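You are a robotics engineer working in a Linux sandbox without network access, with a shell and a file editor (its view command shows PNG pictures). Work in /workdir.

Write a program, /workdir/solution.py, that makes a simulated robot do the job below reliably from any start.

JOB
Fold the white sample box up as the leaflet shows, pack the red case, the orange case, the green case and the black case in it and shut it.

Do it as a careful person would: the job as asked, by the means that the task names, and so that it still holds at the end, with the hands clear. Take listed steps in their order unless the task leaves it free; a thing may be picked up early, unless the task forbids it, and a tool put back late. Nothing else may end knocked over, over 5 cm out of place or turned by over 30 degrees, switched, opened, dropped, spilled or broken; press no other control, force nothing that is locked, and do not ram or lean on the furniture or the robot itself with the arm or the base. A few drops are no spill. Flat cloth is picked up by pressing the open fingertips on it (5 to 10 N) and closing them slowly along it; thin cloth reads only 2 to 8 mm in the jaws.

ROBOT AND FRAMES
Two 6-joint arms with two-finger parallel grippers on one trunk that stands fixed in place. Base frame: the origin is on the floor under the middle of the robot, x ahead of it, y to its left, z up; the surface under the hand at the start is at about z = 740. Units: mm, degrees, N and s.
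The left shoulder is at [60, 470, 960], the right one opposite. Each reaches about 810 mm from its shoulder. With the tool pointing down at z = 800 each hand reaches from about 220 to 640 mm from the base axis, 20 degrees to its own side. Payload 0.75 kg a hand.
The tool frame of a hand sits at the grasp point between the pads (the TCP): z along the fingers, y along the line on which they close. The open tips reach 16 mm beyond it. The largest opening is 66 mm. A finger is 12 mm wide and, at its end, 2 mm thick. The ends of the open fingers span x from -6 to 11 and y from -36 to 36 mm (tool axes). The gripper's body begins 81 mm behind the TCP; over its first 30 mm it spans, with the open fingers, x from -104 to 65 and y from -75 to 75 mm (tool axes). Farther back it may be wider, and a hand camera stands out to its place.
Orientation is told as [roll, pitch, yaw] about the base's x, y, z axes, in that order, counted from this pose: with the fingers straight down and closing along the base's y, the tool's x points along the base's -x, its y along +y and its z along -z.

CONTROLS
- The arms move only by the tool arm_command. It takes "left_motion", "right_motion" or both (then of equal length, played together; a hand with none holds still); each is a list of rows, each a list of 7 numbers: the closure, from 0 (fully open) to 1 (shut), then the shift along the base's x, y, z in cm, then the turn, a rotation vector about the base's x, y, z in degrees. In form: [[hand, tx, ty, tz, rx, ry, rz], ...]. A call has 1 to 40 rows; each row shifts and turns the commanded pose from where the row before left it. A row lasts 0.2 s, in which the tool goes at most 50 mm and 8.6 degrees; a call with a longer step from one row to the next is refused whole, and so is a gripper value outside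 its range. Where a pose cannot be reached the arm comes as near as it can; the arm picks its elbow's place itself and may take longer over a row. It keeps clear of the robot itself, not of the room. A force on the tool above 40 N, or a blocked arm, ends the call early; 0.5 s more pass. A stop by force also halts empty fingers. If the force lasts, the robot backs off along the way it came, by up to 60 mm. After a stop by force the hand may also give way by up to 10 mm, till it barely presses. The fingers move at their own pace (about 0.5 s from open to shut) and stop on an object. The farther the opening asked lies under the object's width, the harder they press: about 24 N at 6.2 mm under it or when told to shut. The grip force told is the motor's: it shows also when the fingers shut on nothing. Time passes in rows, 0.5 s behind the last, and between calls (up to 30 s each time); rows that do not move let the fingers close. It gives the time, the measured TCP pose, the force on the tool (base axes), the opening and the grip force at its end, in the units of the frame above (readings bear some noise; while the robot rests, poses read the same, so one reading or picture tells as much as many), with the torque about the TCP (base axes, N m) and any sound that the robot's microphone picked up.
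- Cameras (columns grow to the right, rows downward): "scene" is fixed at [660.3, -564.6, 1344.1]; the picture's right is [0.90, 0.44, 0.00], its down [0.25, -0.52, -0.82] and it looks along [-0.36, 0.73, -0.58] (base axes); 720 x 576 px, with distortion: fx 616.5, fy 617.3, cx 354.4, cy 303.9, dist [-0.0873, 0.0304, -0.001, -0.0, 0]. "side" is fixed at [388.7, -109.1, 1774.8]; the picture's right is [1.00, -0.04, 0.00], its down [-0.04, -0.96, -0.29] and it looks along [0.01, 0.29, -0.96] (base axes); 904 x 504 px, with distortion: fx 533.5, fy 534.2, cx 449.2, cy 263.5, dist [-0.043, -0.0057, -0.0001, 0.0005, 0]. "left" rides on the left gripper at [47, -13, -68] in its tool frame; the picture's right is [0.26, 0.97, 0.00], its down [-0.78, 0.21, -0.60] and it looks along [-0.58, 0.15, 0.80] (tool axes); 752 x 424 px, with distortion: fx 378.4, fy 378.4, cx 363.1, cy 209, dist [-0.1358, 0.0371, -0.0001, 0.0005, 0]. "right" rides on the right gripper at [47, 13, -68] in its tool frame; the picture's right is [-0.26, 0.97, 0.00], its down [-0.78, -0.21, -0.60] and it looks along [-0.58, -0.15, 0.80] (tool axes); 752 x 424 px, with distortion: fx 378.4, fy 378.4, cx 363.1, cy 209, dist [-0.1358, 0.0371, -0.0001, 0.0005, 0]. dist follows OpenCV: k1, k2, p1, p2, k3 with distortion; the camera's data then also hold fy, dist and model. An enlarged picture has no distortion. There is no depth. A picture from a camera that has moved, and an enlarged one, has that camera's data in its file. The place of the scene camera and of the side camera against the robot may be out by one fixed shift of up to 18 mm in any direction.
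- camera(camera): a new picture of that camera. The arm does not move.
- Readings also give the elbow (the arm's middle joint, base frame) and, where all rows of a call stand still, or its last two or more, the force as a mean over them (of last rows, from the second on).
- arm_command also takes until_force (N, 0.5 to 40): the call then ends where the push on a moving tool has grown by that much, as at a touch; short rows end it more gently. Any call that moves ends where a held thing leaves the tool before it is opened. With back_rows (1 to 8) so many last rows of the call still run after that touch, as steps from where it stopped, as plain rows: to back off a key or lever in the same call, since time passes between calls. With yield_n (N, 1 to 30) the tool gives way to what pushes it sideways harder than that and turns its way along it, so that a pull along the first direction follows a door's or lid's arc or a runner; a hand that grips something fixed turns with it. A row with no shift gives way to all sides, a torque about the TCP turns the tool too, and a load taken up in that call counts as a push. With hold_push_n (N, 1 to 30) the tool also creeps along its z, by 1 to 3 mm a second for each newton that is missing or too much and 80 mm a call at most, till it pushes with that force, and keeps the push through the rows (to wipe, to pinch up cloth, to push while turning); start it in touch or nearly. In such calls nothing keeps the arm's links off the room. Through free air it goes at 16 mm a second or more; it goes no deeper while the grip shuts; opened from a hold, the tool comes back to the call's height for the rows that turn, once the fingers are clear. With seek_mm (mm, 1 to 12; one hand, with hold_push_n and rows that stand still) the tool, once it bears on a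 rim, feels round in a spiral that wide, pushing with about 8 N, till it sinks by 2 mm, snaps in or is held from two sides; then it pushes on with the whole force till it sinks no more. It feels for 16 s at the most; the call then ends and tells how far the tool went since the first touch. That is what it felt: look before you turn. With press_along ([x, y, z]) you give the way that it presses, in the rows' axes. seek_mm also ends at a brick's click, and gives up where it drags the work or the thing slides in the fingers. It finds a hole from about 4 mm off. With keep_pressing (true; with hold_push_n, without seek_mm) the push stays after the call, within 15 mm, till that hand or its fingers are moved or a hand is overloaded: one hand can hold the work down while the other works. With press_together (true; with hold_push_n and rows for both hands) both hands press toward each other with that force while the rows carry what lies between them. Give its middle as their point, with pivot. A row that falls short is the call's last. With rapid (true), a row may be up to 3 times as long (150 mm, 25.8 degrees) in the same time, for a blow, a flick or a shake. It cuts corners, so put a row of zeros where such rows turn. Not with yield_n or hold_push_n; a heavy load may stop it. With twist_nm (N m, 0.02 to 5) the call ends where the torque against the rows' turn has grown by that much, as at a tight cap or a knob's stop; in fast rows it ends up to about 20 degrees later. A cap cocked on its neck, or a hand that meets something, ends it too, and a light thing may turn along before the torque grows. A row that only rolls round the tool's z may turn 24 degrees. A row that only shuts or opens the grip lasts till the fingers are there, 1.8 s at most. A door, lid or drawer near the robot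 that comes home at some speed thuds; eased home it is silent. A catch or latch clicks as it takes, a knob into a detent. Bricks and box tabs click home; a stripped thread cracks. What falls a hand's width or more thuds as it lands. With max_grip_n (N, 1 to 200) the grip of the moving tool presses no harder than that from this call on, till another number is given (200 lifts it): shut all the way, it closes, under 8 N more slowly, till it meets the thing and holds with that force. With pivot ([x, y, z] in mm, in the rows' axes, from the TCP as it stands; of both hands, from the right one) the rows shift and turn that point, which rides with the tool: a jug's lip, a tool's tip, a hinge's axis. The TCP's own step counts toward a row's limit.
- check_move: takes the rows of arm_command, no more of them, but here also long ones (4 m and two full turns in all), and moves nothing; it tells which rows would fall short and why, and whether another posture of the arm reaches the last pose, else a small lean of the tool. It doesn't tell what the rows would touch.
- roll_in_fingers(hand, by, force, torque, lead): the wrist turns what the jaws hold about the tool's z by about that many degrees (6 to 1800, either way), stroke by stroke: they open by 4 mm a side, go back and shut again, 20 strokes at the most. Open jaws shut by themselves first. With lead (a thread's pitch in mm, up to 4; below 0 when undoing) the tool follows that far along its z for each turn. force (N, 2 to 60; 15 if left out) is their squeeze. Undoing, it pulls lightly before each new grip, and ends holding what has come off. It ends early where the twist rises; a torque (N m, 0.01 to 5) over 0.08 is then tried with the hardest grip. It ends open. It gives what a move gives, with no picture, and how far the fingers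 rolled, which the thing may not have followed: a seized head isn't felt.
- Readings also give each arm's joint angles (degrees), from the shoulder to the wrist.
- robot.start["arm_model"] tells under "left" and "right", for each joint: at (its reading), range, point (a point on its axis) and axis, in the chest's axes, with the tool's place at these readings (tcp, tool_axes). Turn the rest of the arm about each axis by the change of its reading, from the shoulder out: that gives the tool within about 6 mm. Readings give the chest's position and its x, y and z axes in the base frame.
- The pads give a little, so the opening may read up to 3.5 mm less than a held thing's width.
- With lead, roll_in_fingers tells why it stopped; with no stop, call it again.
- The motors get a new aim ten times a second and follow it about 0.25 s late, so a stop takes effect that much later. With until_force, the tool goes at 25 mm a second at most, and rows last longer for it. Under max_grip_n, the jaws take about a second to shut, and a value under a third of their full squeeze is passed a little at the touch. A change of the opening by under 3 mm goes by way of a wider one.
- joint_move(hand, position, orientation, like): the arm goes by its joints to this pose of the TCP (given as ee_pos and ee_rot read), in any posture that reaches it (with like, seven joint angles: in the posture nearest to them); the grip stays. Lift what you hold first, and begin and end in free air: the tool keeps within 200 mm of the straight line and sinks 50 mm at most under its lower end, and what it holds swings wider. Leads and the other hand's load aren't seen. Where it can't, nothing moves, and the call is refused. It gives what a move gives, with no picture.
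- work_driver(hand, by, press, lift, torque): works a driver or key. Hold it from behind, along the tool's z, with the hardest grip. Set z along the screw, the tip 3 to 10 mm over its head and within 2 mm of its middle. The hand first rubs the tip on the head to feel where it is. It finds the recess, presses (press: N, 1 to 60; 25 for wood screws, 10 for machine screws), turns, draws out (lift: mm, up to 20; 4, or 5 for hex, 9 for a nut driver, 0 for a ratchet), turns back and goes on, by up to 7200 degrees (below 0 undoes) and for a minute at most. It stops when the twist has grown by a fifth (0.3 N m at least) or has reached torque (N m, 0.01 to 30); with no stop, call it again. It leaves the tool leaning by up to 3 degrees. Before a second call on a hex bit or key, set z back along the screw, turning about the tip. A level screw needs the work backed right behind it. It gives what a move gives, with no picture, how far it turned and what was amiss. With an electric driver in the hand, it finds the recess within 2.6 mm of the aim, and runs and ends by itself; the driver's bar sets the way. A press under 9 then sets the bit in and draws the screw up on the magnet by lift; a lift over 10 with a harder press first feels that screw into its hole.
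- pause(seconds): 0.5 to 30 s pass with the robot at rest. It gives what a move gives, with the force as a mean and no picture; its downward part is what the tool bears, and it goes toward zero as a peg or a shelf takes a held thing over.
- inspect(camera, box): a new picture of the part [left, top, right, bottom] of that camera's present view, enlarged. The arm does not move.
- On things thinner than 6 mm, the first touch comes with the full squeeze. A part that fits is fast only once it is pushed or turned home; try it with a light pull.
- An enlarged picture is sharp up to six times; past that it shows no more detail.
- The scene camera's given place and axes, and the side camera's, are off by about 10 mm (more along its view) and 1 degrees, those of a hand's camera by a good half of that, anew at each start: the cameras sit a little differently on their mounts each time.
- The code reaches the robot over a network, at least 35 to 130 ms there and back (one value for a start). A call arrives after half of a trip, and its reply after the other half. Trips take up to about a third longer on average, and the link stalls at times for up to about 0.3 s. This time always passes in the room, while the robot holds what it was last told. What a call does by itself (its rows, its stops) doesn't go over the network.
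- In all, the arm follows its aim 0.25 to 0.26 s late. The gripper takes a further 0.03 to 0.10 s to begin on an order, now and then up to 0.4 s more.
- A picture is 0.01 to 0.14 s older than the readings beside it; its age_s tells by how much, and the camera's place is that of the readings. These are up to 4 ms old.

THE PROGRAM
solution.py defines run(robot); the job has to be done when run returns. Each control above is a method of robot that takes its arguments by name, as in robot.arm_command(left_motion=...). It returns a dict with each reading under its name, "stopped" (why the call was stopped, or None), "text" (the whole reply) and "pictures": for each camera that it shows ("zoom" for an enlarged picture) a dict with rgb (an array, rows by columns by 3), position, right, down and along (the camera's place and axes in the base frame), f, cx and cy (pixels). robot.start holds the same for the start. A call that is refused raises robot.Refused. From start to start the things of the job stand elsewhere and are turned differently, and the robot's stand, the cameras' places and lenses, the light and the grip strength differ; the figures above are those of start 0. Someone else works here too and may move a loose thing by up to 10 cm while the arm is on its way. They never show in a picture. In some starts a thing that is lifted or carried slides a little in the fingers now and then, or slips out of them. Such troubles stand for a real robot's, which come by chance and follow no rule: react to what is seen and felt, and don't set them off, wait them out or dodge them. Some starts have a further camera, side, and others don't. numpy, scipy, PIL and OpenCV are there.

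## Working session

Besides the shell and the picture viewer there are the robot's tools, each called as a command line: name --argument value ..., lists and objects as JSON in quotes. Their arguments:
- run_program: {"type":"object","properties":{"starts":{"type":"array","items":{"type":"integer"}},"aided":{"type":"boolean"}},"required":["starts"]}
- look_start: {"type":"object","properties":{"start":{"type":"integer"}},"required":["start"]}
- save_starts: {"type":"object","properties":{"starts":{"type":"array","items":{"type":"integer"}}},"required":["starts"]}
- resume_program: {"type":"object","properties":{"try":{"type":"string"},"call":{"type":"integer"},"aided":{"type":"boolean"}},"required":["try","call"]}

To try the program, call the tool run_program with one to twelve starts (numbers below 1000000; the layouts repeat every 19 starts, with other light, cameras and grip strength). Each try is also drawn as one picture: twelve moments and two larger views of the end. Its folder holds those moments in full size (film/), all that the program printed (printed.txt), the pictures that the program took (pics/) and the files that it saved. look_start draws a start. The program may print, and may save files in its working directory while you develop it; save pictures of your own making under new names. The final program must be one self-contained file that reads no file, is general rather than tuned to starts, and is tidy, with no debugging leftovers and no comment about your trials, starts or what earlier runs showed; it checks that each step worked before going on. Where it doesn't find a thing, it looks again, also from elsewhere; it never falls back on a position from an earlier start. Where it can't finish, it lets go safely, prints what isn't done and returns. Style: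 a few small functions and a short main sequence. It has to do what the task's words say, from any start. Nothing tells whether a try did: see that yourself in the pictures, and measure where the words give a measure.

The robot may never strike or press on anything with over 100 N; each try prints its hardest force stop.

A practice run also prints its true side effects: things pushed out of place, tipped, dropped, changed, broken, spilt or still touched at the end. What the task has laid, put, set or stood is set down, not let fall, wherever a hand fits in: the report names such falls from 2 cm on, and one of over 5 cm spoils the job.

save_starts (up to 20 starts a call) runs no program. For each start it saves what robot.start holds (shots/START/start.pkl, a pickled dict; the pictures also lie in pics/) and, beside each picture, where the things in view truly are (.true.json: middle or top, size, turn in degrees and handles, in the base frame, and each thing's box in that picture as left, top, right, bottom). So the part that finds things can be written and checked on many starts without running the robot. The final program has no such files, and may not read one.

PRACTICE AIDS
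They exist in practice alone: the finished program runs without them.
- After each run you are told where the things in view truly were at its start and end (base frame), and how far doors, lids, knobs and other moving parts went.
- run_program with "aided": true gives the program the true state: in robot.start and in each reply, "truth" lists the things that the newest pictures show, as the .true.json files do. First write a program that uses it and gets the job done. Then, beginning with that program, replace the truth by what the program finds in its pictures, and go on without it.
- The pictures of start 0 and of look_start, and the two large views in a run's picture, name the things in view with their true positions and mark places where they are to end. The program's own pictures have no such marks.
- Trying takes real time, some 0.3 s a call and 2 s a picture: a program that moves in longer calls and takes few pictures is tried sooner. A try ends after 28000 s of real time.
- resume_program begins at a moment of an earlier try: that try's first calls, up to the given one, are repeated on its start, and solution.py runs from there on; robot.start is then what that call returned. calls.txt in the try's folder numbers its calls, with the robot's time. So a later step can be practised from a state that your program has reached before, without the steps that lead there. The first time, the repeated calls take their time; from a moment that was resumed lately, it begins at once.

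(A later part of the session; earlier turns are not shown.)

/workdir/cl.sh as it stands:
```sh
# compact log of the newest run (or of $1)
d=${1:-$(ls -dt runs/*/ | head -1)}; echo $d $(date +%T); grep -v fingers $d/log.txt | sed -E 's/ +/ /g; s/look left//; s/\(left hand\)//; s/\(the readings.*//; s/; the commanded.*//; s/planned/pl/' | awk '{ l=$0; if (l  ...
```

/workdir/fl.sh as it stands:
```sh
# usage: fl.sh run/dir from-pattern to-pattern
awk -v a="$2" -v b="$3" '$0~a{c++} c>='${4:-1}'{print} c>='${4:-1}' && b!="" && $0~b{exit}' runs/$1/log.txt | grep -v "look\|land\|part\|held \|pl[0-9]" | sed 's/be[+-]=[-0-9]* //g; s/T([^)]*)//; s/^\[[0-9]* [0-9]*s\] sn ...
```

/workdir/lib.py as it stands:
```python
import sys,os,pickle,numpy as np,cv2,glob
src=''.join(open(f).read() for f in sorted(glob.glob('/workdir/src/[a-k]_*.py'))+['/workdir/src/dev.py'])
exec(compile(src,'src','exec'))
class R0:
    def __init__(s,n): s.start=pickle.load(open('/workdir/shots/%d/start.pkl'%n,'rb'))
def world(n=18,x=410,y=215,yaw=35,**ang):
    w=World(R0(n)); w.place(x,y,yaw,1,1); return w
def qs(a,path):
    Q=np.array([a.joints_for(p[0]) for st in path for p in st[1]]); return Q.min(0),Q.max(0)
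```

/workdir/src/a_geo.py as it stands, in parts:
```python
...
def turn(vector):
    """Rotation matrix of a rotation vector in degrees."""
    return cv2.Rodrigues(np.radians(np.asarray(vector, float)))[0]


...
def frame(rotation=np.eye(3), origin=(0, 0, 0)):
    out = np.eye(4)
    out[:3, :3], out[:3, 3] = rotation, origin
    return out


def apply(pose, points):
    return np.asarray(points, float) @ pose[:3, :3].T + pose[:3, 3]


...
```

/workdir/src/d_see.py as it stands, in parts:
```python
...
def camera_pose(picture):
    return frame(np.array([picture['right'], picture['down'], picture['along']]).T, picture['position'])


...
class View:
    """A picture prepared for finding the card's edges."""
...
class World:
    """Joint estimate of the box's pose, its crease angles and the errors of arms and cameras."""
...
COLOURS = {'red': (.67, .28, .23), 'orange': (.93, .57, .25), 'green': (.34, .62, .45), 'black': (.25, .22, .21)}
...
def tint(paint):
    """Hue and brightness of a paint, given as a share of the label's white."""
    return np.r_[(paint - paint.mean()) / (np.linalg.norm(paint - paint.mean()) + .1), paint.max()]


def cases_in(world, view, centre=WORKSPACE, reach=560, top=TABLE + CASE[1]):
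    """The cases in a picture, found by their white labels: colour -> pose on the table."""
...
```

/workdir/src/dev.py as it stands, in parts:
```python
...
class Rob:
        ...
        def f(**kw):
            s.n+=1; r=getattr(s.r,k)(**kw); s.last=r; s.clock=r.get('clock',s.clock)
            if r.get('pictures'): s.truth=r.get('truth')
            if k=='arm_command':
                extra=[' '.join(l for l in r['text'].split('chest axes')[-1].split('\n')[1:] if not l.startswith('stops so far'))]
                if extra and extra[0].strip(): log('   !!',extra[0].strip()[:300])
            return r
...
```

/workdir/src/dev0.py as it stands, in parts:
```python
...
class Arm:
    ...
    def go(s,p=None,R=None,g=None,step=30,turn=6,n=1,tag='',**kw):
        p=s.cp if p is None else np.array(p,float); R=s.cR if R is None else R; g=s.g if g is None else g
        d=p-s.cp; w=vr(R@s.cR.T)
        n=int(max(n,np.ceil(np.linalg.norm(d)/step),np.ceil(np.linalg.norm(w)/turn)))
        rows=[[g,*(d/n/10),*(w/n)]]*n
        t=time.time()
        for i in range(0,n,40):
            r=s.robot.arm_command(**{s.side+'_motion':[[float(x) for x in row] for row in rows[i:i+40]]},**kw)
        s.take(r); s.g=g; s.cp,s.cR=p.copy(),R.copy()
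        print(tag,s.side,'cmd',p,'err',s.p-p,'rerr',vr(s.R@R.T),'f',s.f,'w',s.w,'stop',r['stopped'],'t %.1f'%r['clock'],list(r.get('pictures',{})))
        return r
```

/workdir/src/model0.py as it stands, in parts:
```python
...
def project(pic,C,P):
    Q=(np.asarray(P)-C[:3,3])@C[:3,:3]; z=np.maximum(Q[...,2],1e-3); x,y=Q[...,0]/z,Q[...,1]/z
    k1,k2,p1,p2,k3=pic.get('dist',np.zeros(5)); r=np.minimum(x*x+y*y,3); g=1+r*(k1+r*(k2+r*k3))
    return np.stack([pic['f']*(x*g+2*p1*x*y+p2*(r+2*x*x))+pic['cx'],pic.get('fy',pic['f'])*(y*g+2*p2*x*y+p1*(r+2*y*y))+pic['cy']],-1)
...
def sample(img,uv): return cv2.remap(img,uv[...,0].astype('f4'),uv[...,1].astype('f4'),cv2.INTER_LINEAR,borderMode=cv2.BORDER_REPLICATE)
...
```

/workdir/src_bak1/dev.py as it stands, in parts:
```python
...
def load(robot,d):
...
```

View /workdir/v/m.png

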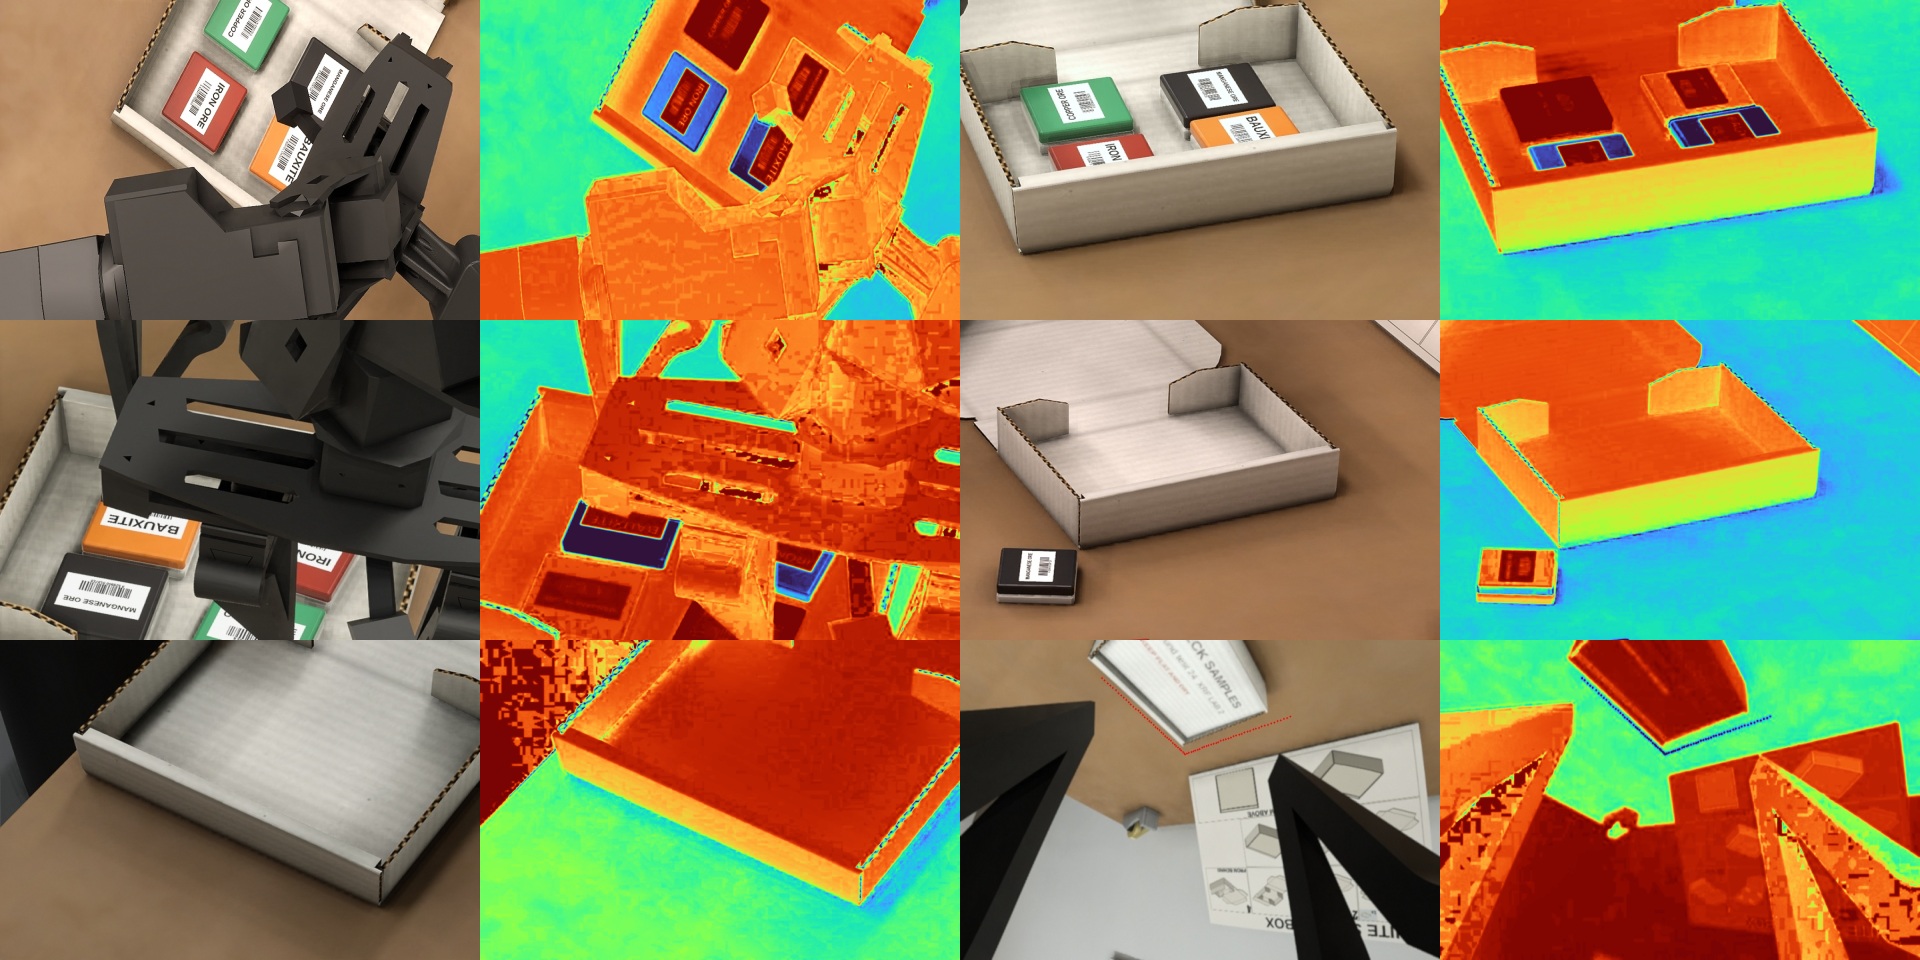

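```bash
cd /workdir; awk '/LOCKED/{c=1} c' runs/073_start92/log.txt | grep -v "land\|held\|closed\|adrift\|reset" | sed 's/be[+-]=[-0-9]* //g; s/s[+-]=[-0-9]* //g; s/fe[+-]=[-0-9]* //g; s/F=[-0-9]* //; s/rim=[-0-9]* //; s/in=[-0-9]*//; s/  */ /g; s/(the readings.*//' | cut -c1-150 | head -75; grep station runs/073_start92/log.txt | cut -c1-250; cat runs/073_start92/printed.txt | head -5 | cut -c1-300
```

```text
[399 762s] LOCKED 1 True
[399 762s] carry red left [611.1 93.9] tilt 25 [371.1 47.7]
[401 769s] close look red [ 1.4 -4.8 0. 0. 0. -0.3]
[408 776s] at [ 0. -0.2 -1.2 0.2 -0.1 -0.2]
[410 778s] grip 45.1 32.9
[418 798s] put 44.9 32.9 [ 2.3 -2.8 9. ]
[423 807s] look left 0.46 E(373 91 y46) rim~79 in~98 | T(373 93 741 y46 t0) 
[424 807s] look scene 0.69 E(372 93 y46) rim~80 in~98 | T(373 93 741 y46 t0) 
[425 807s] look left 0.42 E(372 93 y46) rim~79 in~98 | T(373 93 741 y46 t0) 
[427 810s] look left 0.61 E(372 93 y46) rim~80 in~99 | T(373 93 741 y46 t0) 
[429 812s] carry orange right [ 502.9 -107.1] tilt 0 [410. -40.]
[432 818s] close look orange [2.5 0.6 0. 0. 0. 1.2]
[439 825s] at [-0.6 -2.1 -2.6 0. 0.2 -0.3]
[441 828s] grip 45.2 32.5
[447 836s] put 45.2 32.5 [0.3 2.7 2.6]
[449 839s] carry orange left [410. -40.] tilt 10 [412.9 100.8]
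[452 847s] close look orange [ 1.2 2.5 0. 0. 0. -1.7]
[455 850s] at [ 0.5 -2.7 -0.9 -0.3 -0.1 -0.1]
[457 852s] grip 44.9 26.8
[464 860s] put 44.9 27.0 [-0.5 1.3 -0.6]
[467 862s] look scene 0.71 E(371 95 y46) rim~80 in~99 | T(372 95 742 y46 t0) 
[468 862s] look left 0.33 E(371 95 y46) rim~80 in~99 | T(372 95 742 y46 t0) 
[470 864s] look left 0.51 E(371 95 y46) rim~80 in~99 | T(372 95 742 y46 t0) 
[472 865s] carry green right [587.9 -32.3] tilt 30 [430. -20.]
[475 873s] close look green [1.5 1.8 0. 0. 0. 0.9]
[478 877s] at [ 0.7 -1.2 -0.4 -0.1 0.1 0.1]
[480 879s] grip 44.9 27.0
[486 888s] put 44.9 26.1 [ 1.7 -1.4 -0.4]
[488 891s] carry green left [430. -20.] tilt 10 [324.7 92.8]
[491 899s] close look green [ 1.6 -2.2 0. 0. 0. 178.8]
[496 904s] at [-0.2 -0.6 0.8 -0. 0. -0.3]
[498 906s] grip 45.0 26.1
[503 913s] put 45.0 26.8 [ 1. -0.8 1.4]
[506 915s] look scene 0.72 E(371 95 y46) rim~80 in~99 | T(372 95 741 y46 t0) 
[507 915s] look left 0.47 E(371 95 y46) rim~79 in~98 | T(372 95 741 y46 t0) 
[509 917s] look left 0.51 E(371 95 y46) rim~80 in~99 | T(372 95 741 y46 t0) 
[512 918s] look scene 0.71 E(371 95 y46) rim~80 in~99 | T(372 95 741 y46 t0) 
[513 918s] look left 0.51 E(371 95 y46) rim~80 in~99 | T(372 95 741 y46 t0) 
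[515 920s] look left 0.53 E(371 95 y46) rim~80 in~99 | T(372 95 741 y46 t0) 
[534 944s] STEP FAILED the black case was not found
[539 947s] look scene 0.74 E(371 95 y46) | T(372 95 741 y46 t0) be-=88
[540 947s] look left 0.75 E(371 95 y46) rim~80 | T(372 95 741 y46 t0) rim=90
[541 947s] look scene 0.68 E(371 95 y46) | T(372 95 741 y46 t0) be-=88
[542 947s] look left 0.76 E(371 95 y46) | T(372 95 741 y46 t0) be-=88
[561 974s] STEP FAILED the black case was not found
[565 977s] END
[18 42s] station [400. 240.] {'red': array([606.3,  82.4]), 'orange': array([ 498.7, -116.8]), 'green': array([583.7, -41. ]), 'black': array([361.9,  50.6])} [42.  33.4 24.2] 561
[318 621s] station [380.  80.] 45.0
Not done: could not pack the black case (the black case was not found), so the later steps are left undone too.
```

```bash
cd /workdir; for d in runs/073_*; do awk -v d=${d##*start} '/\] (fold|ear|raise|roll|press|pin|carry|bring|tuck|anchor) /{last=$3" "$4" "$5" "$6} /stopped in row/ && /!!/{r=$0; sub(/.*stopped in /,"",r); sub(/ \(the readings.*/,"",r); sub(/: the force on the tool passed its limit at 40 N/," F",r); if(last!~/^roll/) print d, $1, last, "|", substr(r,1,60)}' $d/log.txt; done | head -50
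```

```text
76 [30 fold side- 0 -1 | row 31 (left hand): the held thing left the tool; the comman
76 [81 fold side+ 35 1 | row 1 (left hand): the held thing left the tool; the command
76 [122 ear back ear+ (55, | row 18 (left hand) F
76 [132 ear back ear- (np.float64(-14.876817148540269), | row 3 (left hand) F
76 [153 ear back ear- (55, | row 19 (left hand) F
76 [568 fold wing- 77 -1 | row 13 (left hand) F
76 [607 bring [11.8 -6. 0. | row 3 (right hand) F
76 [615 bring [11.8 -6. 0. | row 3 (right hand) F
76 [623 bring [11.8 -6. 0. | row 3 (right hand) F
76 [630 bring [11.8 -6. 0. | row 4 (left hand) F
77 [192 fold rim 0 -1 | row 31 (left hand): the held thing left the tool; the comman
77 [203 fold rim 10 -1 | row 35 (left hand): the held thing left the tool; the comman
77 [261 raise 2.5 -1 30 | row 1 (left hand) F
77 [525 fold wing- 76 -1 | row 13 (left hand) F
77 [685 tuck 3.9 1 50 | row 10 (left hand) F
78 [67 fold side- 12 -1 | row 36 (left hand): the held thing left the tool; the comman
78 [152 ear back ear- (55, | row 19 (left hand) F
79 [63 fold side+ 3 1 | row 3 (left hand): the force on the tool passed its limit at
79 [85 fold side+ 61 1 | row 1 (left hand): the held thing left the tool; the command
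81 [77 fold side+ 46 1 | row 19 (left hand): the held thing left the tool; the comman
81 [78 fold side+ 46 1 | row 1 (left hand) F
81 [100 fold side- 15 -1 | row 32 (left hand) F
81 [325 raise 2.4 -1 35 | row 1 (left hand) F
81 [840 press 4.0 1 8 | row 2 (right hand) F
82 [45 fold side- 16 -1 | row 36 (left hand): the held thing left the tool; the comman
82 [88 fold side+ 20 1 | row 1 (left hand): the held thing left the tool; the command
82 [161 ear back ear- (55, | row 27 (left hand) F
84 [75 fold side+ 60 1 | row 1 (left hand): the held thing left the tool; the command
84 [94 fold side- 17 -1 | row 36 (left hand): the held thing left the tool; the comman
84 [106 fold side- 35 -1 | row 10 (left hand): the held thing left the tool; the comman
84 [107 fold side- 35 -1 | row 1 (left hand): the held thing left the tool; the command
84 [213 fold rim 0 1 | row 31 (left hand): the held thing left the tool; the comman
85 [63 fold side- 0 -1 | row 31 (left hand): the held thing left the tool; the comman
85 [74 fold side- 19 -1 | row 35 (left hand): the held thing left the tool; the comman
85 [102 fold side- 66 -1 | row 1 (left hand): the held thing left the tool; the command
85 [112 fold side+ 0 1 | row 31 (left hand): the held thing left the tool; the comman
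85 [175 ear back ear+ (55, | row 18 (left hand) F
85 [185 ear back ear- (np.float64(-25.86302741332961), | row 3 (left hand) F
85 [339 raise 2.5 -1 30 | row 1 (left hand) F
85 [751 press 4.0 -1 8 | row 2 (right hand) F
89 [20 bring [-36.5 160.8 0. | row 13 (left hand) F
89 [48 fold side- 4 -1 | row 1 (left hand): the held thing left the tool; the command
89 [96 fold side+ 13 1 | row 36 (left hand): the held thing left the tool; the comman
89 [198 ear back ear- (55, | row 19 (left hand) F
89 [229 fold rim 0 -1 | row 31 (left hand): the held thing left the tool; the comman
89 [287 raise 2.5 -1 30 | row 1 (left hand) F
92 [33 fold side+ 0 1 | row 31 (left hand): the held thing left the tool; the comman
92 [159 fold side+ 20 1 | row 36 (left hand): the held thing left the tool; the comman
92 [183 fold side- 0 -1 | row 1 (left hand): the held thing left the tool; the command
92 [244 ear back ear+ (55, | row 18 (left hand) F
```

```bash
cd /workdir; grep -n "carry\|bring\|put \|close look\|station\|FAIL\| fold \|calibrated" runs/073_start92/log.txt | sed 's/(the readings.*//' | cut -c1-130 | head -52; grep -n -B8 -A3 "row 13" runs/073_start89/log.txt | head -16 | cut -c1-260
```

```text
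11:[14 31s] calibrated 5 [-0.1  0.6 -0.5 -0.6  1.4 -1.8 -0.  -0.  -0.  -0.3  0.5  1.3  5.  -1.   0.2  0.  -0.4]
14:[18 42s] station [400. 240.] {'red': array([606.3,  82.4]), 'orange': array([ 498.7, -116.8]), 'green': array([583.7, -41. ]), 
15:[18 42s] fold side+ 0 1
22:[28 62s] fold side+ 0 1
30:[38 82s] carry black left [361.9  50.6] tilt 0 [370.   0.]
33:[41 88s] close look black None
36:[50 95s] carry black left [361.8  50.6] tilt 0 [370.   0.]
37:[52 100s] close look black None
40:[60 106s] carry black left [364.4  56.9] tilt 0 [370.   0.]
41:[63 118s] close look black None
44:[71 128s] carry black left [364.8  56.5] tilt 5 [370.   0.]
45:[73 132s] close look black None
48:[81 139s] carry black right [364.8  56.4] tilt 5 [370.   0.]
58:[93 157s] calibrated 5 [-0.1  0.1  0.1  2.2 -0.9  0.9 -0.   0.   0.2 -0.1 -0.4  1.4  4.9 -7.  -0.4 -0.  -0.1]
59:[95 160s] close look black [0.7 7.7 0.  0.  0.  0.4]
66:[114 180s] carry black right [364.8  56.7] tilt 15 [370.   0.]
69:[117 186s] close look black [2.5 6.1 0.  0.  0.  0.7]
72:[130 200s]   put 45.0 32.6 [-0.9  1.1  3.1]
75:[154 231s] fold side+ 20 1
83:[164 250s] fold side+ 39 1
92:[176 283s] fold side- 0 -1
100:[186 302s] fold side- 22 -1
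109:[196 333s] fold side- 40 -1
119:[213 383s] bring [ 25.8 -36.3   0.    0.    0.   27.5]
131:[244 457s] FAIL the left arm was stopped in row 18 (left hand): the force on the tool passed its limit at 40 N 
142:[264 505s] FAIL the left arm was stopped in row 18 (left hand): the force on the tool passed its limit at 40 N 
156:[291 564s] fold rim 0 1
167:[318 621s] station [380.  80.] 45.0
168:[318 621s] bring [   7.7 -174.2    0.     0.     0.   -36.1]
211:[399 762s] carry red left [611.1  93.9] tilt 25 [371.1  47.7]
212:[401 769s] close look red [ 1.4 -4.8  0.   0.   0.  -0.3]
217:[418 798s]   put 44.9 32.9 [ 2.3 -2.8  9. ]
224:[429 812s] carry orange right [ 502.9 -107.1] tilt 0 [410. -40.]
225:[432 818s] close look orange [2.5 0.6 0.  0.  0.  1.2]
228:[447 836s]   put 45.2 32.5 [0.3 2.7 2.6]
229:[449 839s] carry orange left [410. -40.] tilt 10 [412.9 100.8]
230:[452 847s] close look orange [ 1.2  2.5  0.   0.   0.  -1.7]
235:[464 860s]   put 44.9 27.0 [-0.5  1.3 -0.6]
239:[472 865s] carry green right [587.9 -32.3] tilt 30 [430. -20.]
240:[475 873s] close look green [1.5 1.8 0.  0.  0.  0.9]
243:[486 888s]   put 44.9 26.1 [ 1.7 -1.4 -0.4]
244:[488 891s] carry green left [430. -20.] tilt 10 [324.7  92.8]
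245:[491 899s] close look green [  1.6  -2.2   0.    0.    0.  178.8]
250:[503 913s]   put 45.0 26.8 [ 1.  -0.8  1.4]
257:[534 944s] STEP FAILED the black case was not found
262:[561 974s] STEP FAILED the black case was not found
8-[9 16s] look left 0.92 E(436 60 y-4)  | T(433 68 741 y-3 t0) 
9-[11 19s] look left 0.92 E(436 60 y-4)  | T(433 68 741 y-3 t0) 
10-[13 23s] look left 0.83 E(436 60 y-4)  | T(433 68 741 y-3 t0) 
11-[13 23s] calibrated 5 [-0.1  0.2  0.1 -2.  -2.6  0.8 -0.   0.  -0.1 -0.3  1.5  0.9 -2.4  7.5 -0.   0.4  0.1]
12-[16 26s] look scene 0.93 E(429 56 y-3)  | T(433 68 741 y-3 t0) 
13-[16 26s] look side 0.93 E(427 59 y-3)  | T(433 68 741 y-3 t0) 
14-[16 26s] station [390. 220.] {'black': array([ 417.5, -270.2]), 'red': array([ 288.2, -234.8]), 'orange': array([ 423.3, -376.1]), 'green': array([ 504.1, -244.5])} [40.8 32.7 26.3] 585
15-[16 26s] bring [-36.5 160.8   0.    0.    0.    0. ]
16:[20 37s]    !! stopped in row 13 (left hand): the force on the tool passed its limit at 40 N (the readings are from after the stop); the commanded pose is now the measured one
17:[20 37s] FAIL the left arm was stopped in row 13 (left hand): the force on the tool passed its limit at 40 N (the readings are from after the stop); the commanded pose is now the measured one
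18-[23 39s] look scene 0.89 E(397 201 y-5)  | T(402 208 741 y-5 t0) 
19-[24 39s] look left 0.76 E(407 203 y-6)  | T(402 208 741 y-5 t0) 
20-[24 39s] bring [-17.4  17.2   0.    0.    0.    0. ]
```

View /workdir/runs/073_start92/film.png

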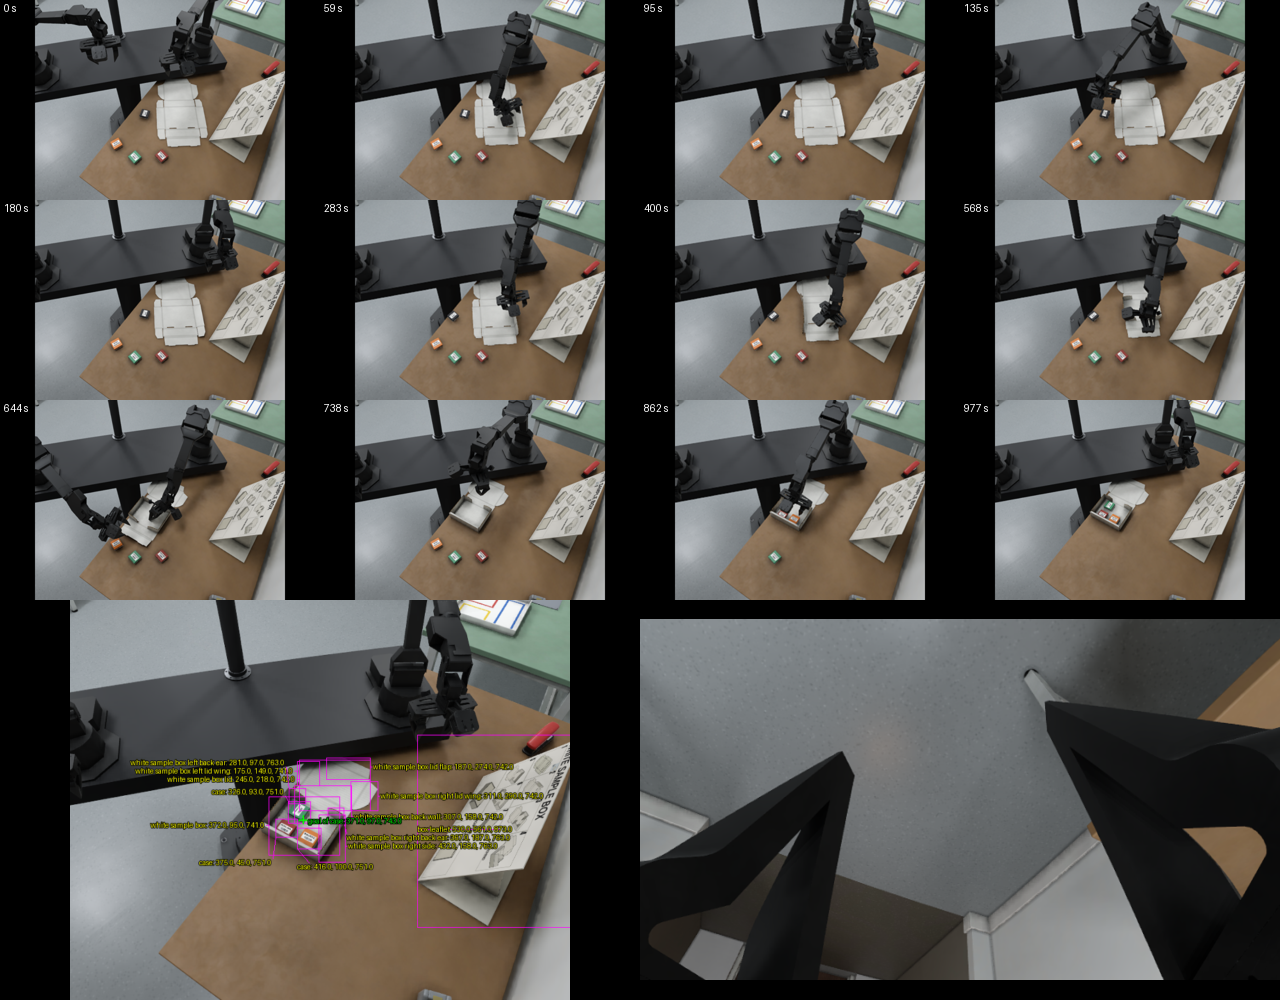

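save_starts --starts '[76,77,78,79,80,81,82,83,84,85,86,87,88,89,90,91,92,93,94,75]'

```text
shots/76: start.pkl, pics/000_scene.true.json, pics/000_right.true.json, pics/000_left.true.json, pics/000_side.true.json
shots/77: start.pkl, pics/000_scene.true.json, pics/000_right.true.json, pics/000_left.true.json, pics/000_side.true.json
shots/78: start.pkl, pics/000_scene.true.json, pics/000_right.true.json, pics/000_left.true.json, pics/000_side.true.json
shots/79: start.pkl, pics/000_scene.true.json, pics/000_right.true.json, pics/000_left.true.json, pics/000_side.true.json
shots/80: start.pkl, pics/000_scene.true.json, pics/000_right.true.json, pics/000_left.true.json, pics/000_side.true.json
shots/81: start.pkl, pics/000_scene.true.json, pics/000_right.true.json, pics/000_left.true.json, pics/000_side.true.json
shots/82: start.pkl, pics/000_scene.true.json, pics/000_right.true.json, pics/000_left.true.json, pics/000_side.true.json
shots/83: start.pkl, pics/000_scene.true.json, pics/000_right.true.json, pics/000_left.true.json, pics/000_side.true.json
shots/84: start.pkl, pics/000_scene.true.json, pics/000_right.true.json, pics/000_left.true.json, pics/000_side.true.json
shots/85: start.pkl, pics/000_scene.true.json, pics/000_right.true.json, pics/000_left.true.json, pics/000_side.true.json
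shots/86: start.pkl, pics/000_scene.true.json, pics/000_right.true.json, pics/000_left.true.json, pics/000_side.true.json
shots/87: start.pkl, pics/000_scene.true.json, pics/000_right.true.json, pics/000_left.true.json, pics/000_side.true.json
shots/88: start.pkl, pics/000_scene.true.json, pics/000_right.true.json, pics/000_left.true.json, pics/000_side.true.json
shots/89: start.pkl, pics/000_scene.true.json, pics/000_right.true.json, pics/000_left.true.json, pics/000_side.true.json
shots/90: start.pkl, pics/000_scene.true.json, pics/000_right.true.json, pics/000_left.true.json, pics/000_side.true.json
shots/91: start.pkl, pics/000_scene.true.json, pics/000_right.true.json, pics/000_left.true.json, pics/000_side.true.json
shots/92: start.pkl, pics/000_scene.true.json, pics/000_right.true.json, pics/000_left.true.json, pics/000_side.true.json
shots/93: start.pkl, pics/000_scene.true.json, pics/000_right.true.json, pics/000_left.true.json, pics/000_side.true.json
shots/94: start.pkl, pics/000_scene.true.json, pics/000_right.true.json, pics/000_left.true.json, pics/000_side.true.json
shots/75: start.pkl, pics/000_scene.true.json, pics/000_right.true.json, pics/000_left.true.json, pics/000_side.true.json
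```

```bash
cd /workdir; python3 -c "
import json; j=json.load(open('shots/0/pics/000_scene.true.json')); print(type(j), list(j)[:5]); print(str(j)[:900])"; grep -n "KNACKS = " -A2 src_bak10/f_steps.py; sed -n '59,73p' runs/073_start92/log.txt | cut -c1-140
```

```text
<class 'dict'> ['time_s', 'things']
{'time_s': 0.0, 'things': [{'name': 'white sample box', 'centre': [357.0, 299.0, 741.0], 'size': [173.0, 138.0, 3.0], 'yaw': 34.0, 'tilt': 0, 'foot_top_z': [740.0, 743.0], 'box': [354, 270, 468, 321]}, {'name': 'case', 'centre': [430.0, -50.0, 748.0], 'size': [46.0, 46.0, 17.0], 'yaw': 120.0, 'tilt': 0, 'foot_top_z': [740.0, 757.0], 'box': [346, 419, 383, 455]}, {'name': 'white sample box inside', 'top': [356.0, 301.0, 743.0], 'size': [146.0, 101.0], 'yaw': 34.0}, {'name': 'case', 'centre': [616.0, 78.0, 748.0], 'size': [46.0, 46.0, 17.0], 'yaw': -78.0, 'tilt': 0, 'foot_top_z': [740.0, 757.0], 'box': [509, 398, 546, 435]}, {'name': 'case', 'centre': [488.0, -157.0, 748.0], 'size': [46.0, 46.0, 17.0], 'yaw': 27.0, 'tilt': 0, 'foot_top_z': [740.0, 757.0], 'box': [351, 493, 393, 535]}, {'name': 'case', 'centre': [350.0, 34.0, 748.0], 'size': [46.0, 46.0, 17.0], 'yaw': 108.0, 'tilt': 0, 'foo
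[95 160s] close look black [0.7 7.7 0.  0.  0.  0.4]
[102 167s]   at [-1.8  1.3  3.5  0.3 -0.1  0.4]
[104 169s]   grip 37.2 0.1
[107 175s]   adrift right [-9.1 -3.2 -8.2 -0.1  0.9  0.1]
[108 176s]   reset [-6.6 -1.2 -7.3 -0.2  0.9  0.4]
[109 176s] look scene 0.92 E(421 229 y79)  | T(423 231 742 y79 t0) s+=20 be+=1
[110 176s] look left 0.85 E(420 228 y79)  | T(423 231 742 y79 t0) s+=20 be+=1
[114 180s] carry black right [364.8  56.7] tilt 15 [370.   0.]
[115 185s]   adrift right [ 1.5 -4.2 -6.2 -0.5  0.1 -0.2]
[116 186s]   reset [ 1.7 -3.6 -1.9 -0.1 -0.  -0.3]
[117 186s] close look black [2.5 6.1 0.  0.  0.  0.7]
[122 191s]   at [ 0.4  0.7  0.7 -0.   0.1 -0.2]
[124 193s]   grip 45.0 32.5
[130 200s]   put 45.0 32.6 [-0.9  1.1  3.1]
[134 206s] look scene 0.92 E(420 228 y79)  | T(423 231 742 y79 t0) s+=20 be+=1
```

```bash
cd /workdir; cat > t31.py <<'E'
from lib import *
import json
crops=[]
for n in map(int,sys.argv[1:]):
    r=R0(n); w=World(r); o=[]
    for c,p in r.start['pictures'].items():
        T=json.load(open('shots/%d/pics/000_%s.true.json'%(n,c)))['things']; H,Wd=p['rgb'].shape[:2]
        cs=[t for t in T if t['name']=='case' and t['box'][0]>2 and t['box'][1]>2 and t['box'][2]<Wd-3 and t['box'][3]<H-3]
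        if c in('scene','side'):
            t=[x for x in T if x['name']=='white sample box']
            if t:
                B=frame(turn(Z*t[0]['yaw']),t[0]['centre']); f=lambda P:sample(cv2.blur(p['rgb'],(3,3)),project(p,camera_pose(p),apply(B,P))[None])[0].astype(float)
                a=f([(x,y,0) for x in(-50,0,50) for y in (-100,0,100,200)]); b=f([(x,y,0) for x in(-175,175) for y in (-100,0,100,200)]+[(0,-200,0)])
                o.append('[%.2f/%.2f]'%(np.median(a[:,2]/a[:,0]),np.percentile(b[:,2]/b[:,0],25)))
        if not cs: continue
        got=cases_in(w,View(c,p)); miss=[t for t in cs if not any(np.linalg.norm(g[:2,3]-t['centre'][:2])<45 for g in got.values())]
        o.append('%s %d/%d'%(c,len(cs)-len(miss),len(cs)))
        for t in miss:
            l,tp,rt,b=t['box']; cx,cy,h=(l+rt)//2,(tp+b)//2,max(rt-l,b-tp)
            im=cv2.resize(cv2.getRectSubPix(p['rgb'],(h+10,h+10),(cx,cy)),(120,120))[...,::-1].copy(); cv2.putText(im,'%d %s'%(n,c),(0,12),0,.4,(0,255,255)); crops.append(im)
    print(n,*o)
crops+=[crops[0]*0]*(-len(crops)%12); cv2.imwrite('v/m.png',np.vstack([np.hstack(crops[i:i+12]) for i in range(0,len(crops),12)]))
E
export OMP_NUM_THREADS=1 OPENBLAS_NUM_THREADS=1; timeout 300 python3 t31.py $(seq 75 94)
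```

```text
Traceback (most recent call last):
  File "/workdir/t31.py", line 8, in <module>
    cs=[t for t in T if t['name']=='case' and t['box'][0]>2 and t['box'][1]>2 and t['box'][2]<Wd-3 and t['box'][3]<H-3]
                                              ~^^^^^^^
KeyError: 'box'
```

View /workdir/v/m.png

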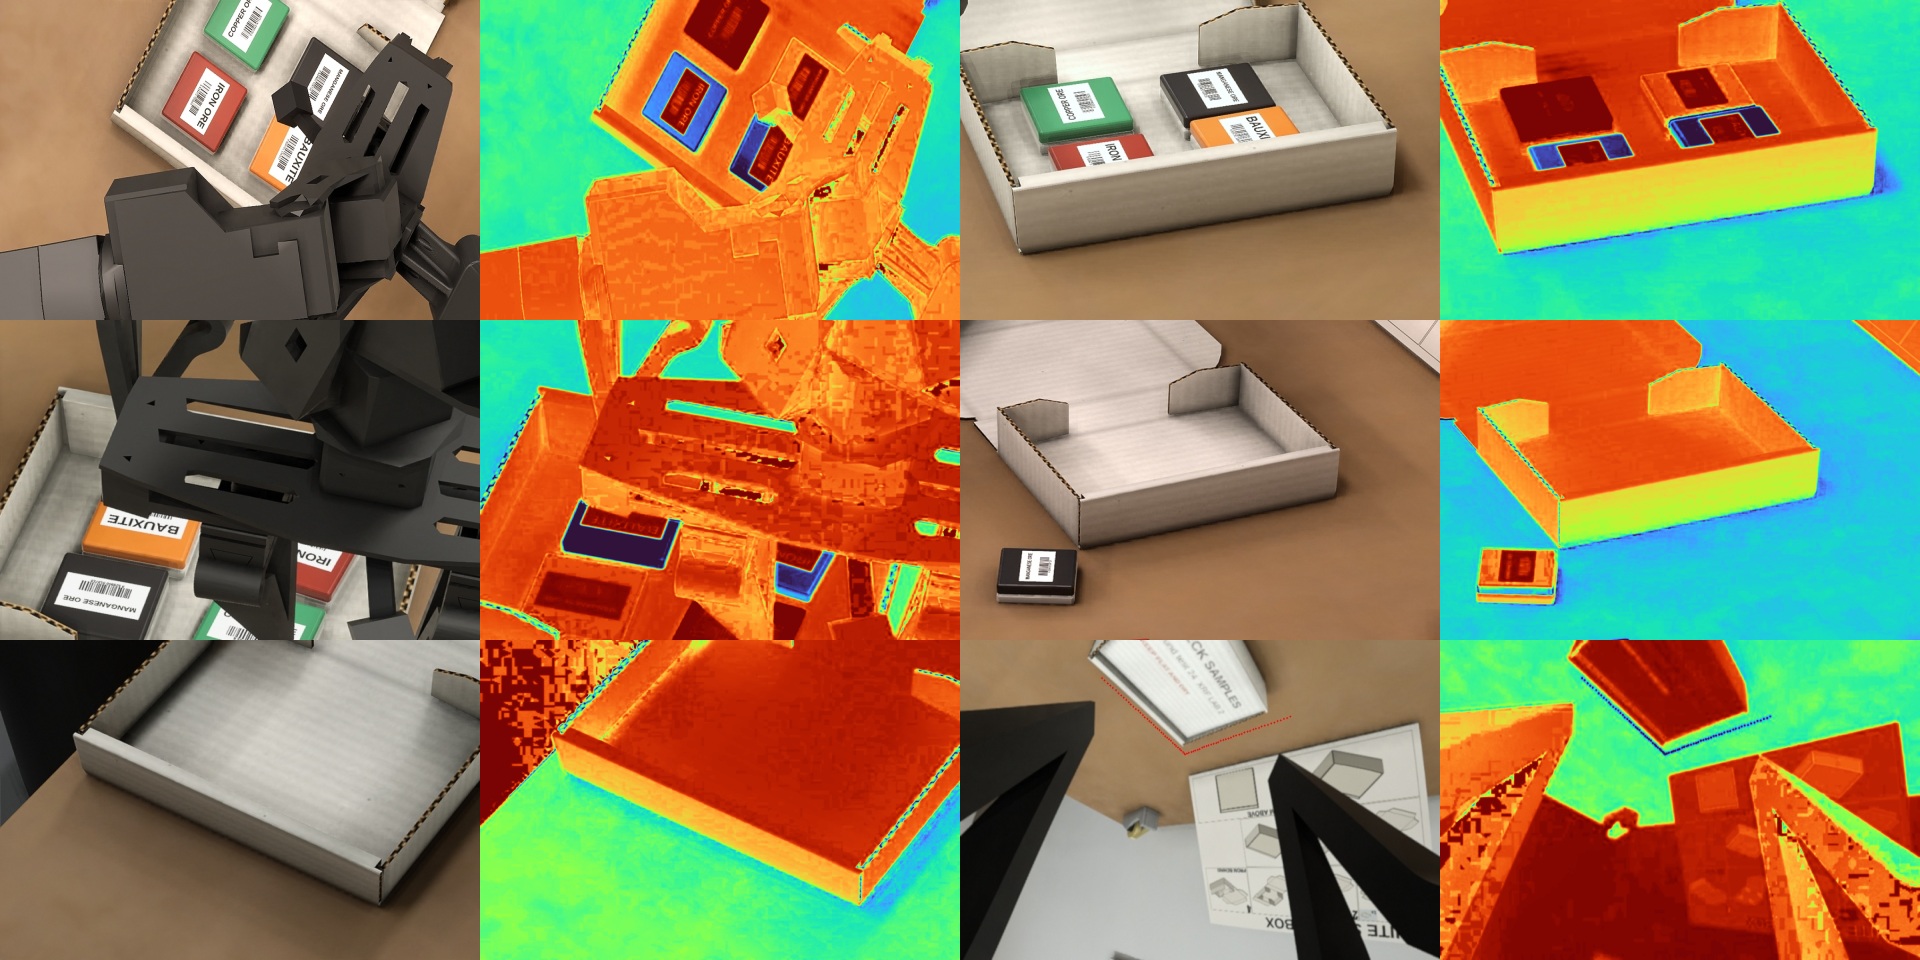

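```bash
cd /workdir; sed -i "s/if t\['name'\]=='case' and t\['box'\]/if t['name']=='case' and 'box' in t and t['box']/" t31.py; sed -i "s/        o.append('%s %d\/%d'%(c,len(cs)-len(miss),len(cs)))/        o.append('%s %d\/%d'%(c,len(cs)-len(miss),len(cs))+(' '+str([(round(f[0],1),(f[2]*100).round().astype(int).tolist()) for f in LASTP if f[2].max()<.4]) if miss or n==92 else ''))/" t31.py; export OMP_NUM_THREADS=1 OPENBLAS_NUM_THREADS=1; timeout 300 python3 t31.py $(seq 75 94) 2>&1 | sed 's/np.float..//g'
```

```text
Traceback (most recent call last):
  File "/workdir/t31.py", line 17, in <module>
    o.append('%s %d/%d'%(c,len(cs)-len(miss),len(cs))+(' '+str([(round(f[0],1),(f[2]*100).round().astype(int).tolist()) for f in LASTP if f[2].max()<.4]) if miss or n==92 else ''))
                                                                                                                                 ^^^^^
NameError: name 'LASTP' is not defined
```

```bash
cd /workdir; sed -i "s/in LASTP/in lib.LASTP/; s/^import json/import json,lib/" t31.py; export OMP_NUM_THREADS=1 OPENBLAS_NUM_THREADS=1; timeout 300 python3 t31.py $(seq 75 94) 2>&1 | sed 's/np.float..//g'
```

```text
75 [0.96/0.52] scene 4/4 left 0/1 [] [0.92/0.53] side 4/4
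76 [0.91/0.52] scene 4/4 right 2/3 [] [0.91/0.54] side 2/3 []
77 [0.92/0.55] scene 4/4 right 1/2 [] left 0/1 [] [0.87/0.51] side 4/4
78 [0.90/0.53] scene 4/4 right 2/2 left 1/2 [] [0.88/0.53] side 4/4
79 [0.91/0.49] scene 4/4 right 3/3 left 1/2 [] [0.88/0.44] side 4/4
80 [1.01/0.57] scene 4/4 right 3/3 left 1/2 [((2.7), [16, 15, 15])] [0.96/0.98] side 3/4 [((2.9), [17, 15, 16])]
81 [0.90/0.53] scene 1/4 [((3.4), [37, 35, 34])] right 1/4 [((3.5), [25, 22, 22])] left 0/1 [] [0.92/0.53] side 4/4
82 [0.93/0.58] scene 3/4 [((2.7), [22, 19, 19])] right 2/2 left 1/1 [0.97/0.60] side 3/4 [((3.3), [35, 36, 37])]
83 [0.89/0.50] scene 4/4 right 3/3 left 0/1 [((3.4), [26, 22, 19])] [0.87/0.51] side 4/4
84 [0.86/0.48] scene 4/4 right 3/4 [] [0.80/0.44] side 4/4
85 [0.92/0.54] scene 4/4 right 3/3 left 1/1 [0.96/0.59] side 4/4
86 [0.93/0.53] scene 4/4 right 3/4 [] left 2/3 [] [0.93/0.54] side 3/4 [((2.7), [25, 22, 21])]
87 [0.92/0.51] scene 4/4 right 3/4 [((2.7), [18, 15, 15])] left 0/3 [] [0.84/0.49] side 3/4 []
88 [0.90/0.51] scene 3/4 [((3.2), [18, 17, 17])] right 3/3 left 0/1 [] [0.92/0.52] side 4/4
89 [1.09/0.65] scene 4/4 right 2/3 [((3.0), [24, 22, 24])] left 1/1 [0.98/0.61] side 3/4 [((2.9), [38, 37, 39])]
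90 [0.99/0.52] scene 3/4 [((3.4), [30, 25, 22])] right 1/1 [0.94/0.57] side 4/4
91 [0.88/0.48] scene 3/4 [((2.7), [15, 14, 13])] right 1/1 left 1/1 [0.90/0.51] side 3/4 []
92 [0.95/0.58] scene 4/4 [((2.6), [28, 28, 29])] right 3/4 [((2.6), [16, 16, 17])] left 0/1 [] [0.96/0.55] side 4/4 [((2.5), [18, 18, 19])]
93 [0.92/0.53] scene 4/4 right 3/3 left 0/1 [] [0.94/0.58] side 4/4
94 [0.87/0.46] scene 4/4 [0.88/0.50] side 4/4
```

View /workdir/v/m.png

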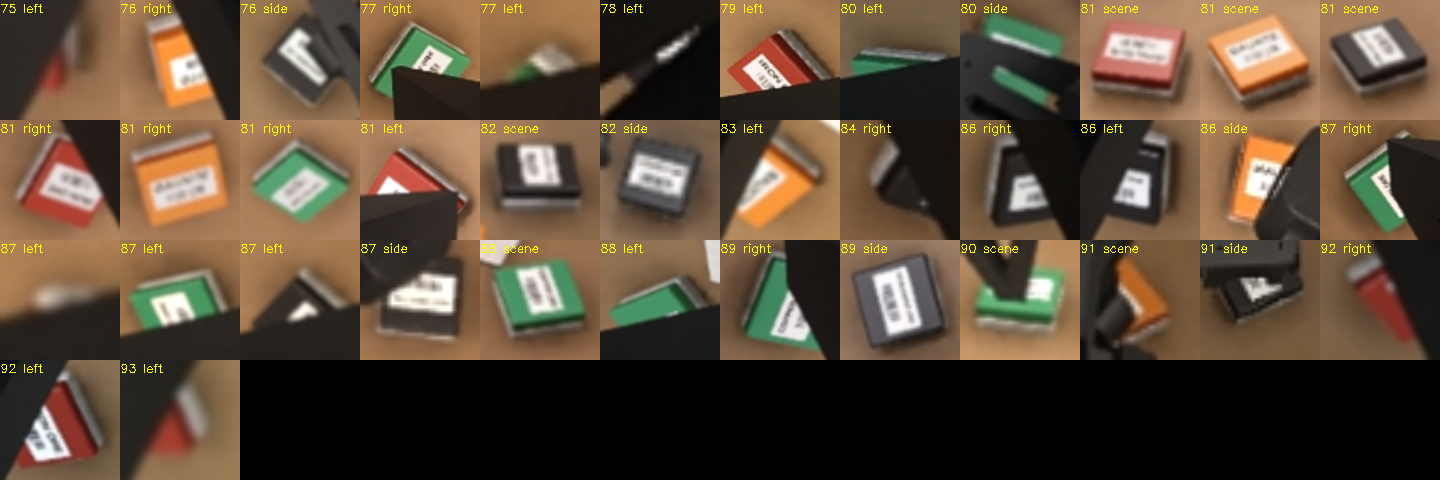

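```bash
cd /workdir; cat > t32.py <<'E'
from lib import *
import json,lib
for n,c in ((81,'scene'),(81,'right'),(82,'scene'),(82,'side'),(88,'scene'),(89,'side'),(92,'right')):
    r=R0(n); w=World(r); p=r.start['pictures'][c]; got=cases_in(w,View(c,p))
    T=[t['centre'][:2] for t in json.load(open('shots/%d/pics/000_%s.true.json'%(n,c)))['things'] if t['name']=='case']
    print(n,c,list(got))
    for m,pose,paint in lib.LASTP: print('   %.1f'%m,'d%.0f'%np.linalg.norm(pose[:2,3]-T,axis=1).min(),(paint*100).round(),[round(float(np.linalg.norm(tint(paint)-tint(np.array(u)))),2) for u in COLOURS.values()])
E
python3 t32.py
```

```text
81 scene ['red', 'orange', 'green', 'black']
   3.4 d53 [37. 35. 34.] [0.66, 0.86, 0.85, 0.13]
   4.1 d49 [84. 54. 51.] [0.18, 0.34, 1.31, 0.77]
   4.3 d43 [52. 79. 63.] [1.34, 1.27, 0.17, 0.99]
   4.4 d46 [100.  76.  52.] [0.45, 0.09, 1.26, 0.93]
81 right ['red', 'orange', 'green', 'black']
   3.0 d61 [103.  71.  35.] [0.51, 0.12, 1.3, 1.0]
   3.5 d44 [25. 22. 22.] [0.71, 0.94, 0.9, 0.04]
   5.9 d53 [80. 31. 24.] [0.14, 0.33, 1.39, 0.8]
   6.8 d72 [41. 77. 56.] [1.4, 1.33, 0.16, 1.03]
82 scene ['red', 'orange', 'green', 'black']
   2.7 d48 [22. 19. 19.] [0.73, 0.96, 0.91, 0.05]
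   3.2 d45 [34. 66. 50.] [1.39, 1.35, 0.09, 0.96]
   3.6 d44 [68. 30. 25.] [0.01, 0.4, 1.34, 0.69]
   3.7 d44 [98. 62. 25.] [0.46, 0.06, 1.31, 0.96]
82 side ['red', 'orange', 'green']
   3.3 d11 [35. 36. 37.] [0.91, 1.09, 0.72, 0.36]
   3.4 d12 [32. 63. 47.] [1.39, 1.36, 0.08, 0.94]
   3.5 d12 [96. 69. 47.] [0.39, 0.06, 1.27, 0.9]
   3.6 d12 [65. 33. 30.] [0.05, 0.44, 1.31, 0.65]
88 scene ['red', 'orange', 'green', 'black']
   2.7 d42 [61. 24. 20.] [0.06, 0.45, 1.34, 0.65]
   3.2 d44 [18. 17. 17.] [0.84, 1.07, 0.88, 0.17]
   3.3 d46 [30. 61. 44.] [1.38, 1.34, 0.05, 0.93]
   3.4 d41 [95. 56. 21.] [0.42, 0.03, 1.32, 0.94]
   4.7 d420 [66. 59. 53.] [0.38, 0.46, 0.96, 0.48]
89 side ['red', 'orange', 'green']
   2.9 d21 [38. 37. 39.] [0.84, 1.04, 0.79, 0.31]
   3.1 d23 [91. 57. 32.] [0.36, 0.05, 1.29, 0.88]
   3.2 d21 [34. 62. 48.] [1.37, 1.34, 0.08, 0.92]
   6.0 d21 [82. 59. 60.] [0.22, 0.43, 1.26, 0.71]
92 right ['orange', 'green', 'black']
   2.6 d13 [16. 16. 17.] [0.96, 1.17, 0.82, 0.3]
   2.9 d7 [27. 62. 45.] [1.42, 1.38, 0.1, 0.97]
   3.1 d10 [92. 56. 21.] [0.42, 0.03, 1.29, 0.91]
```

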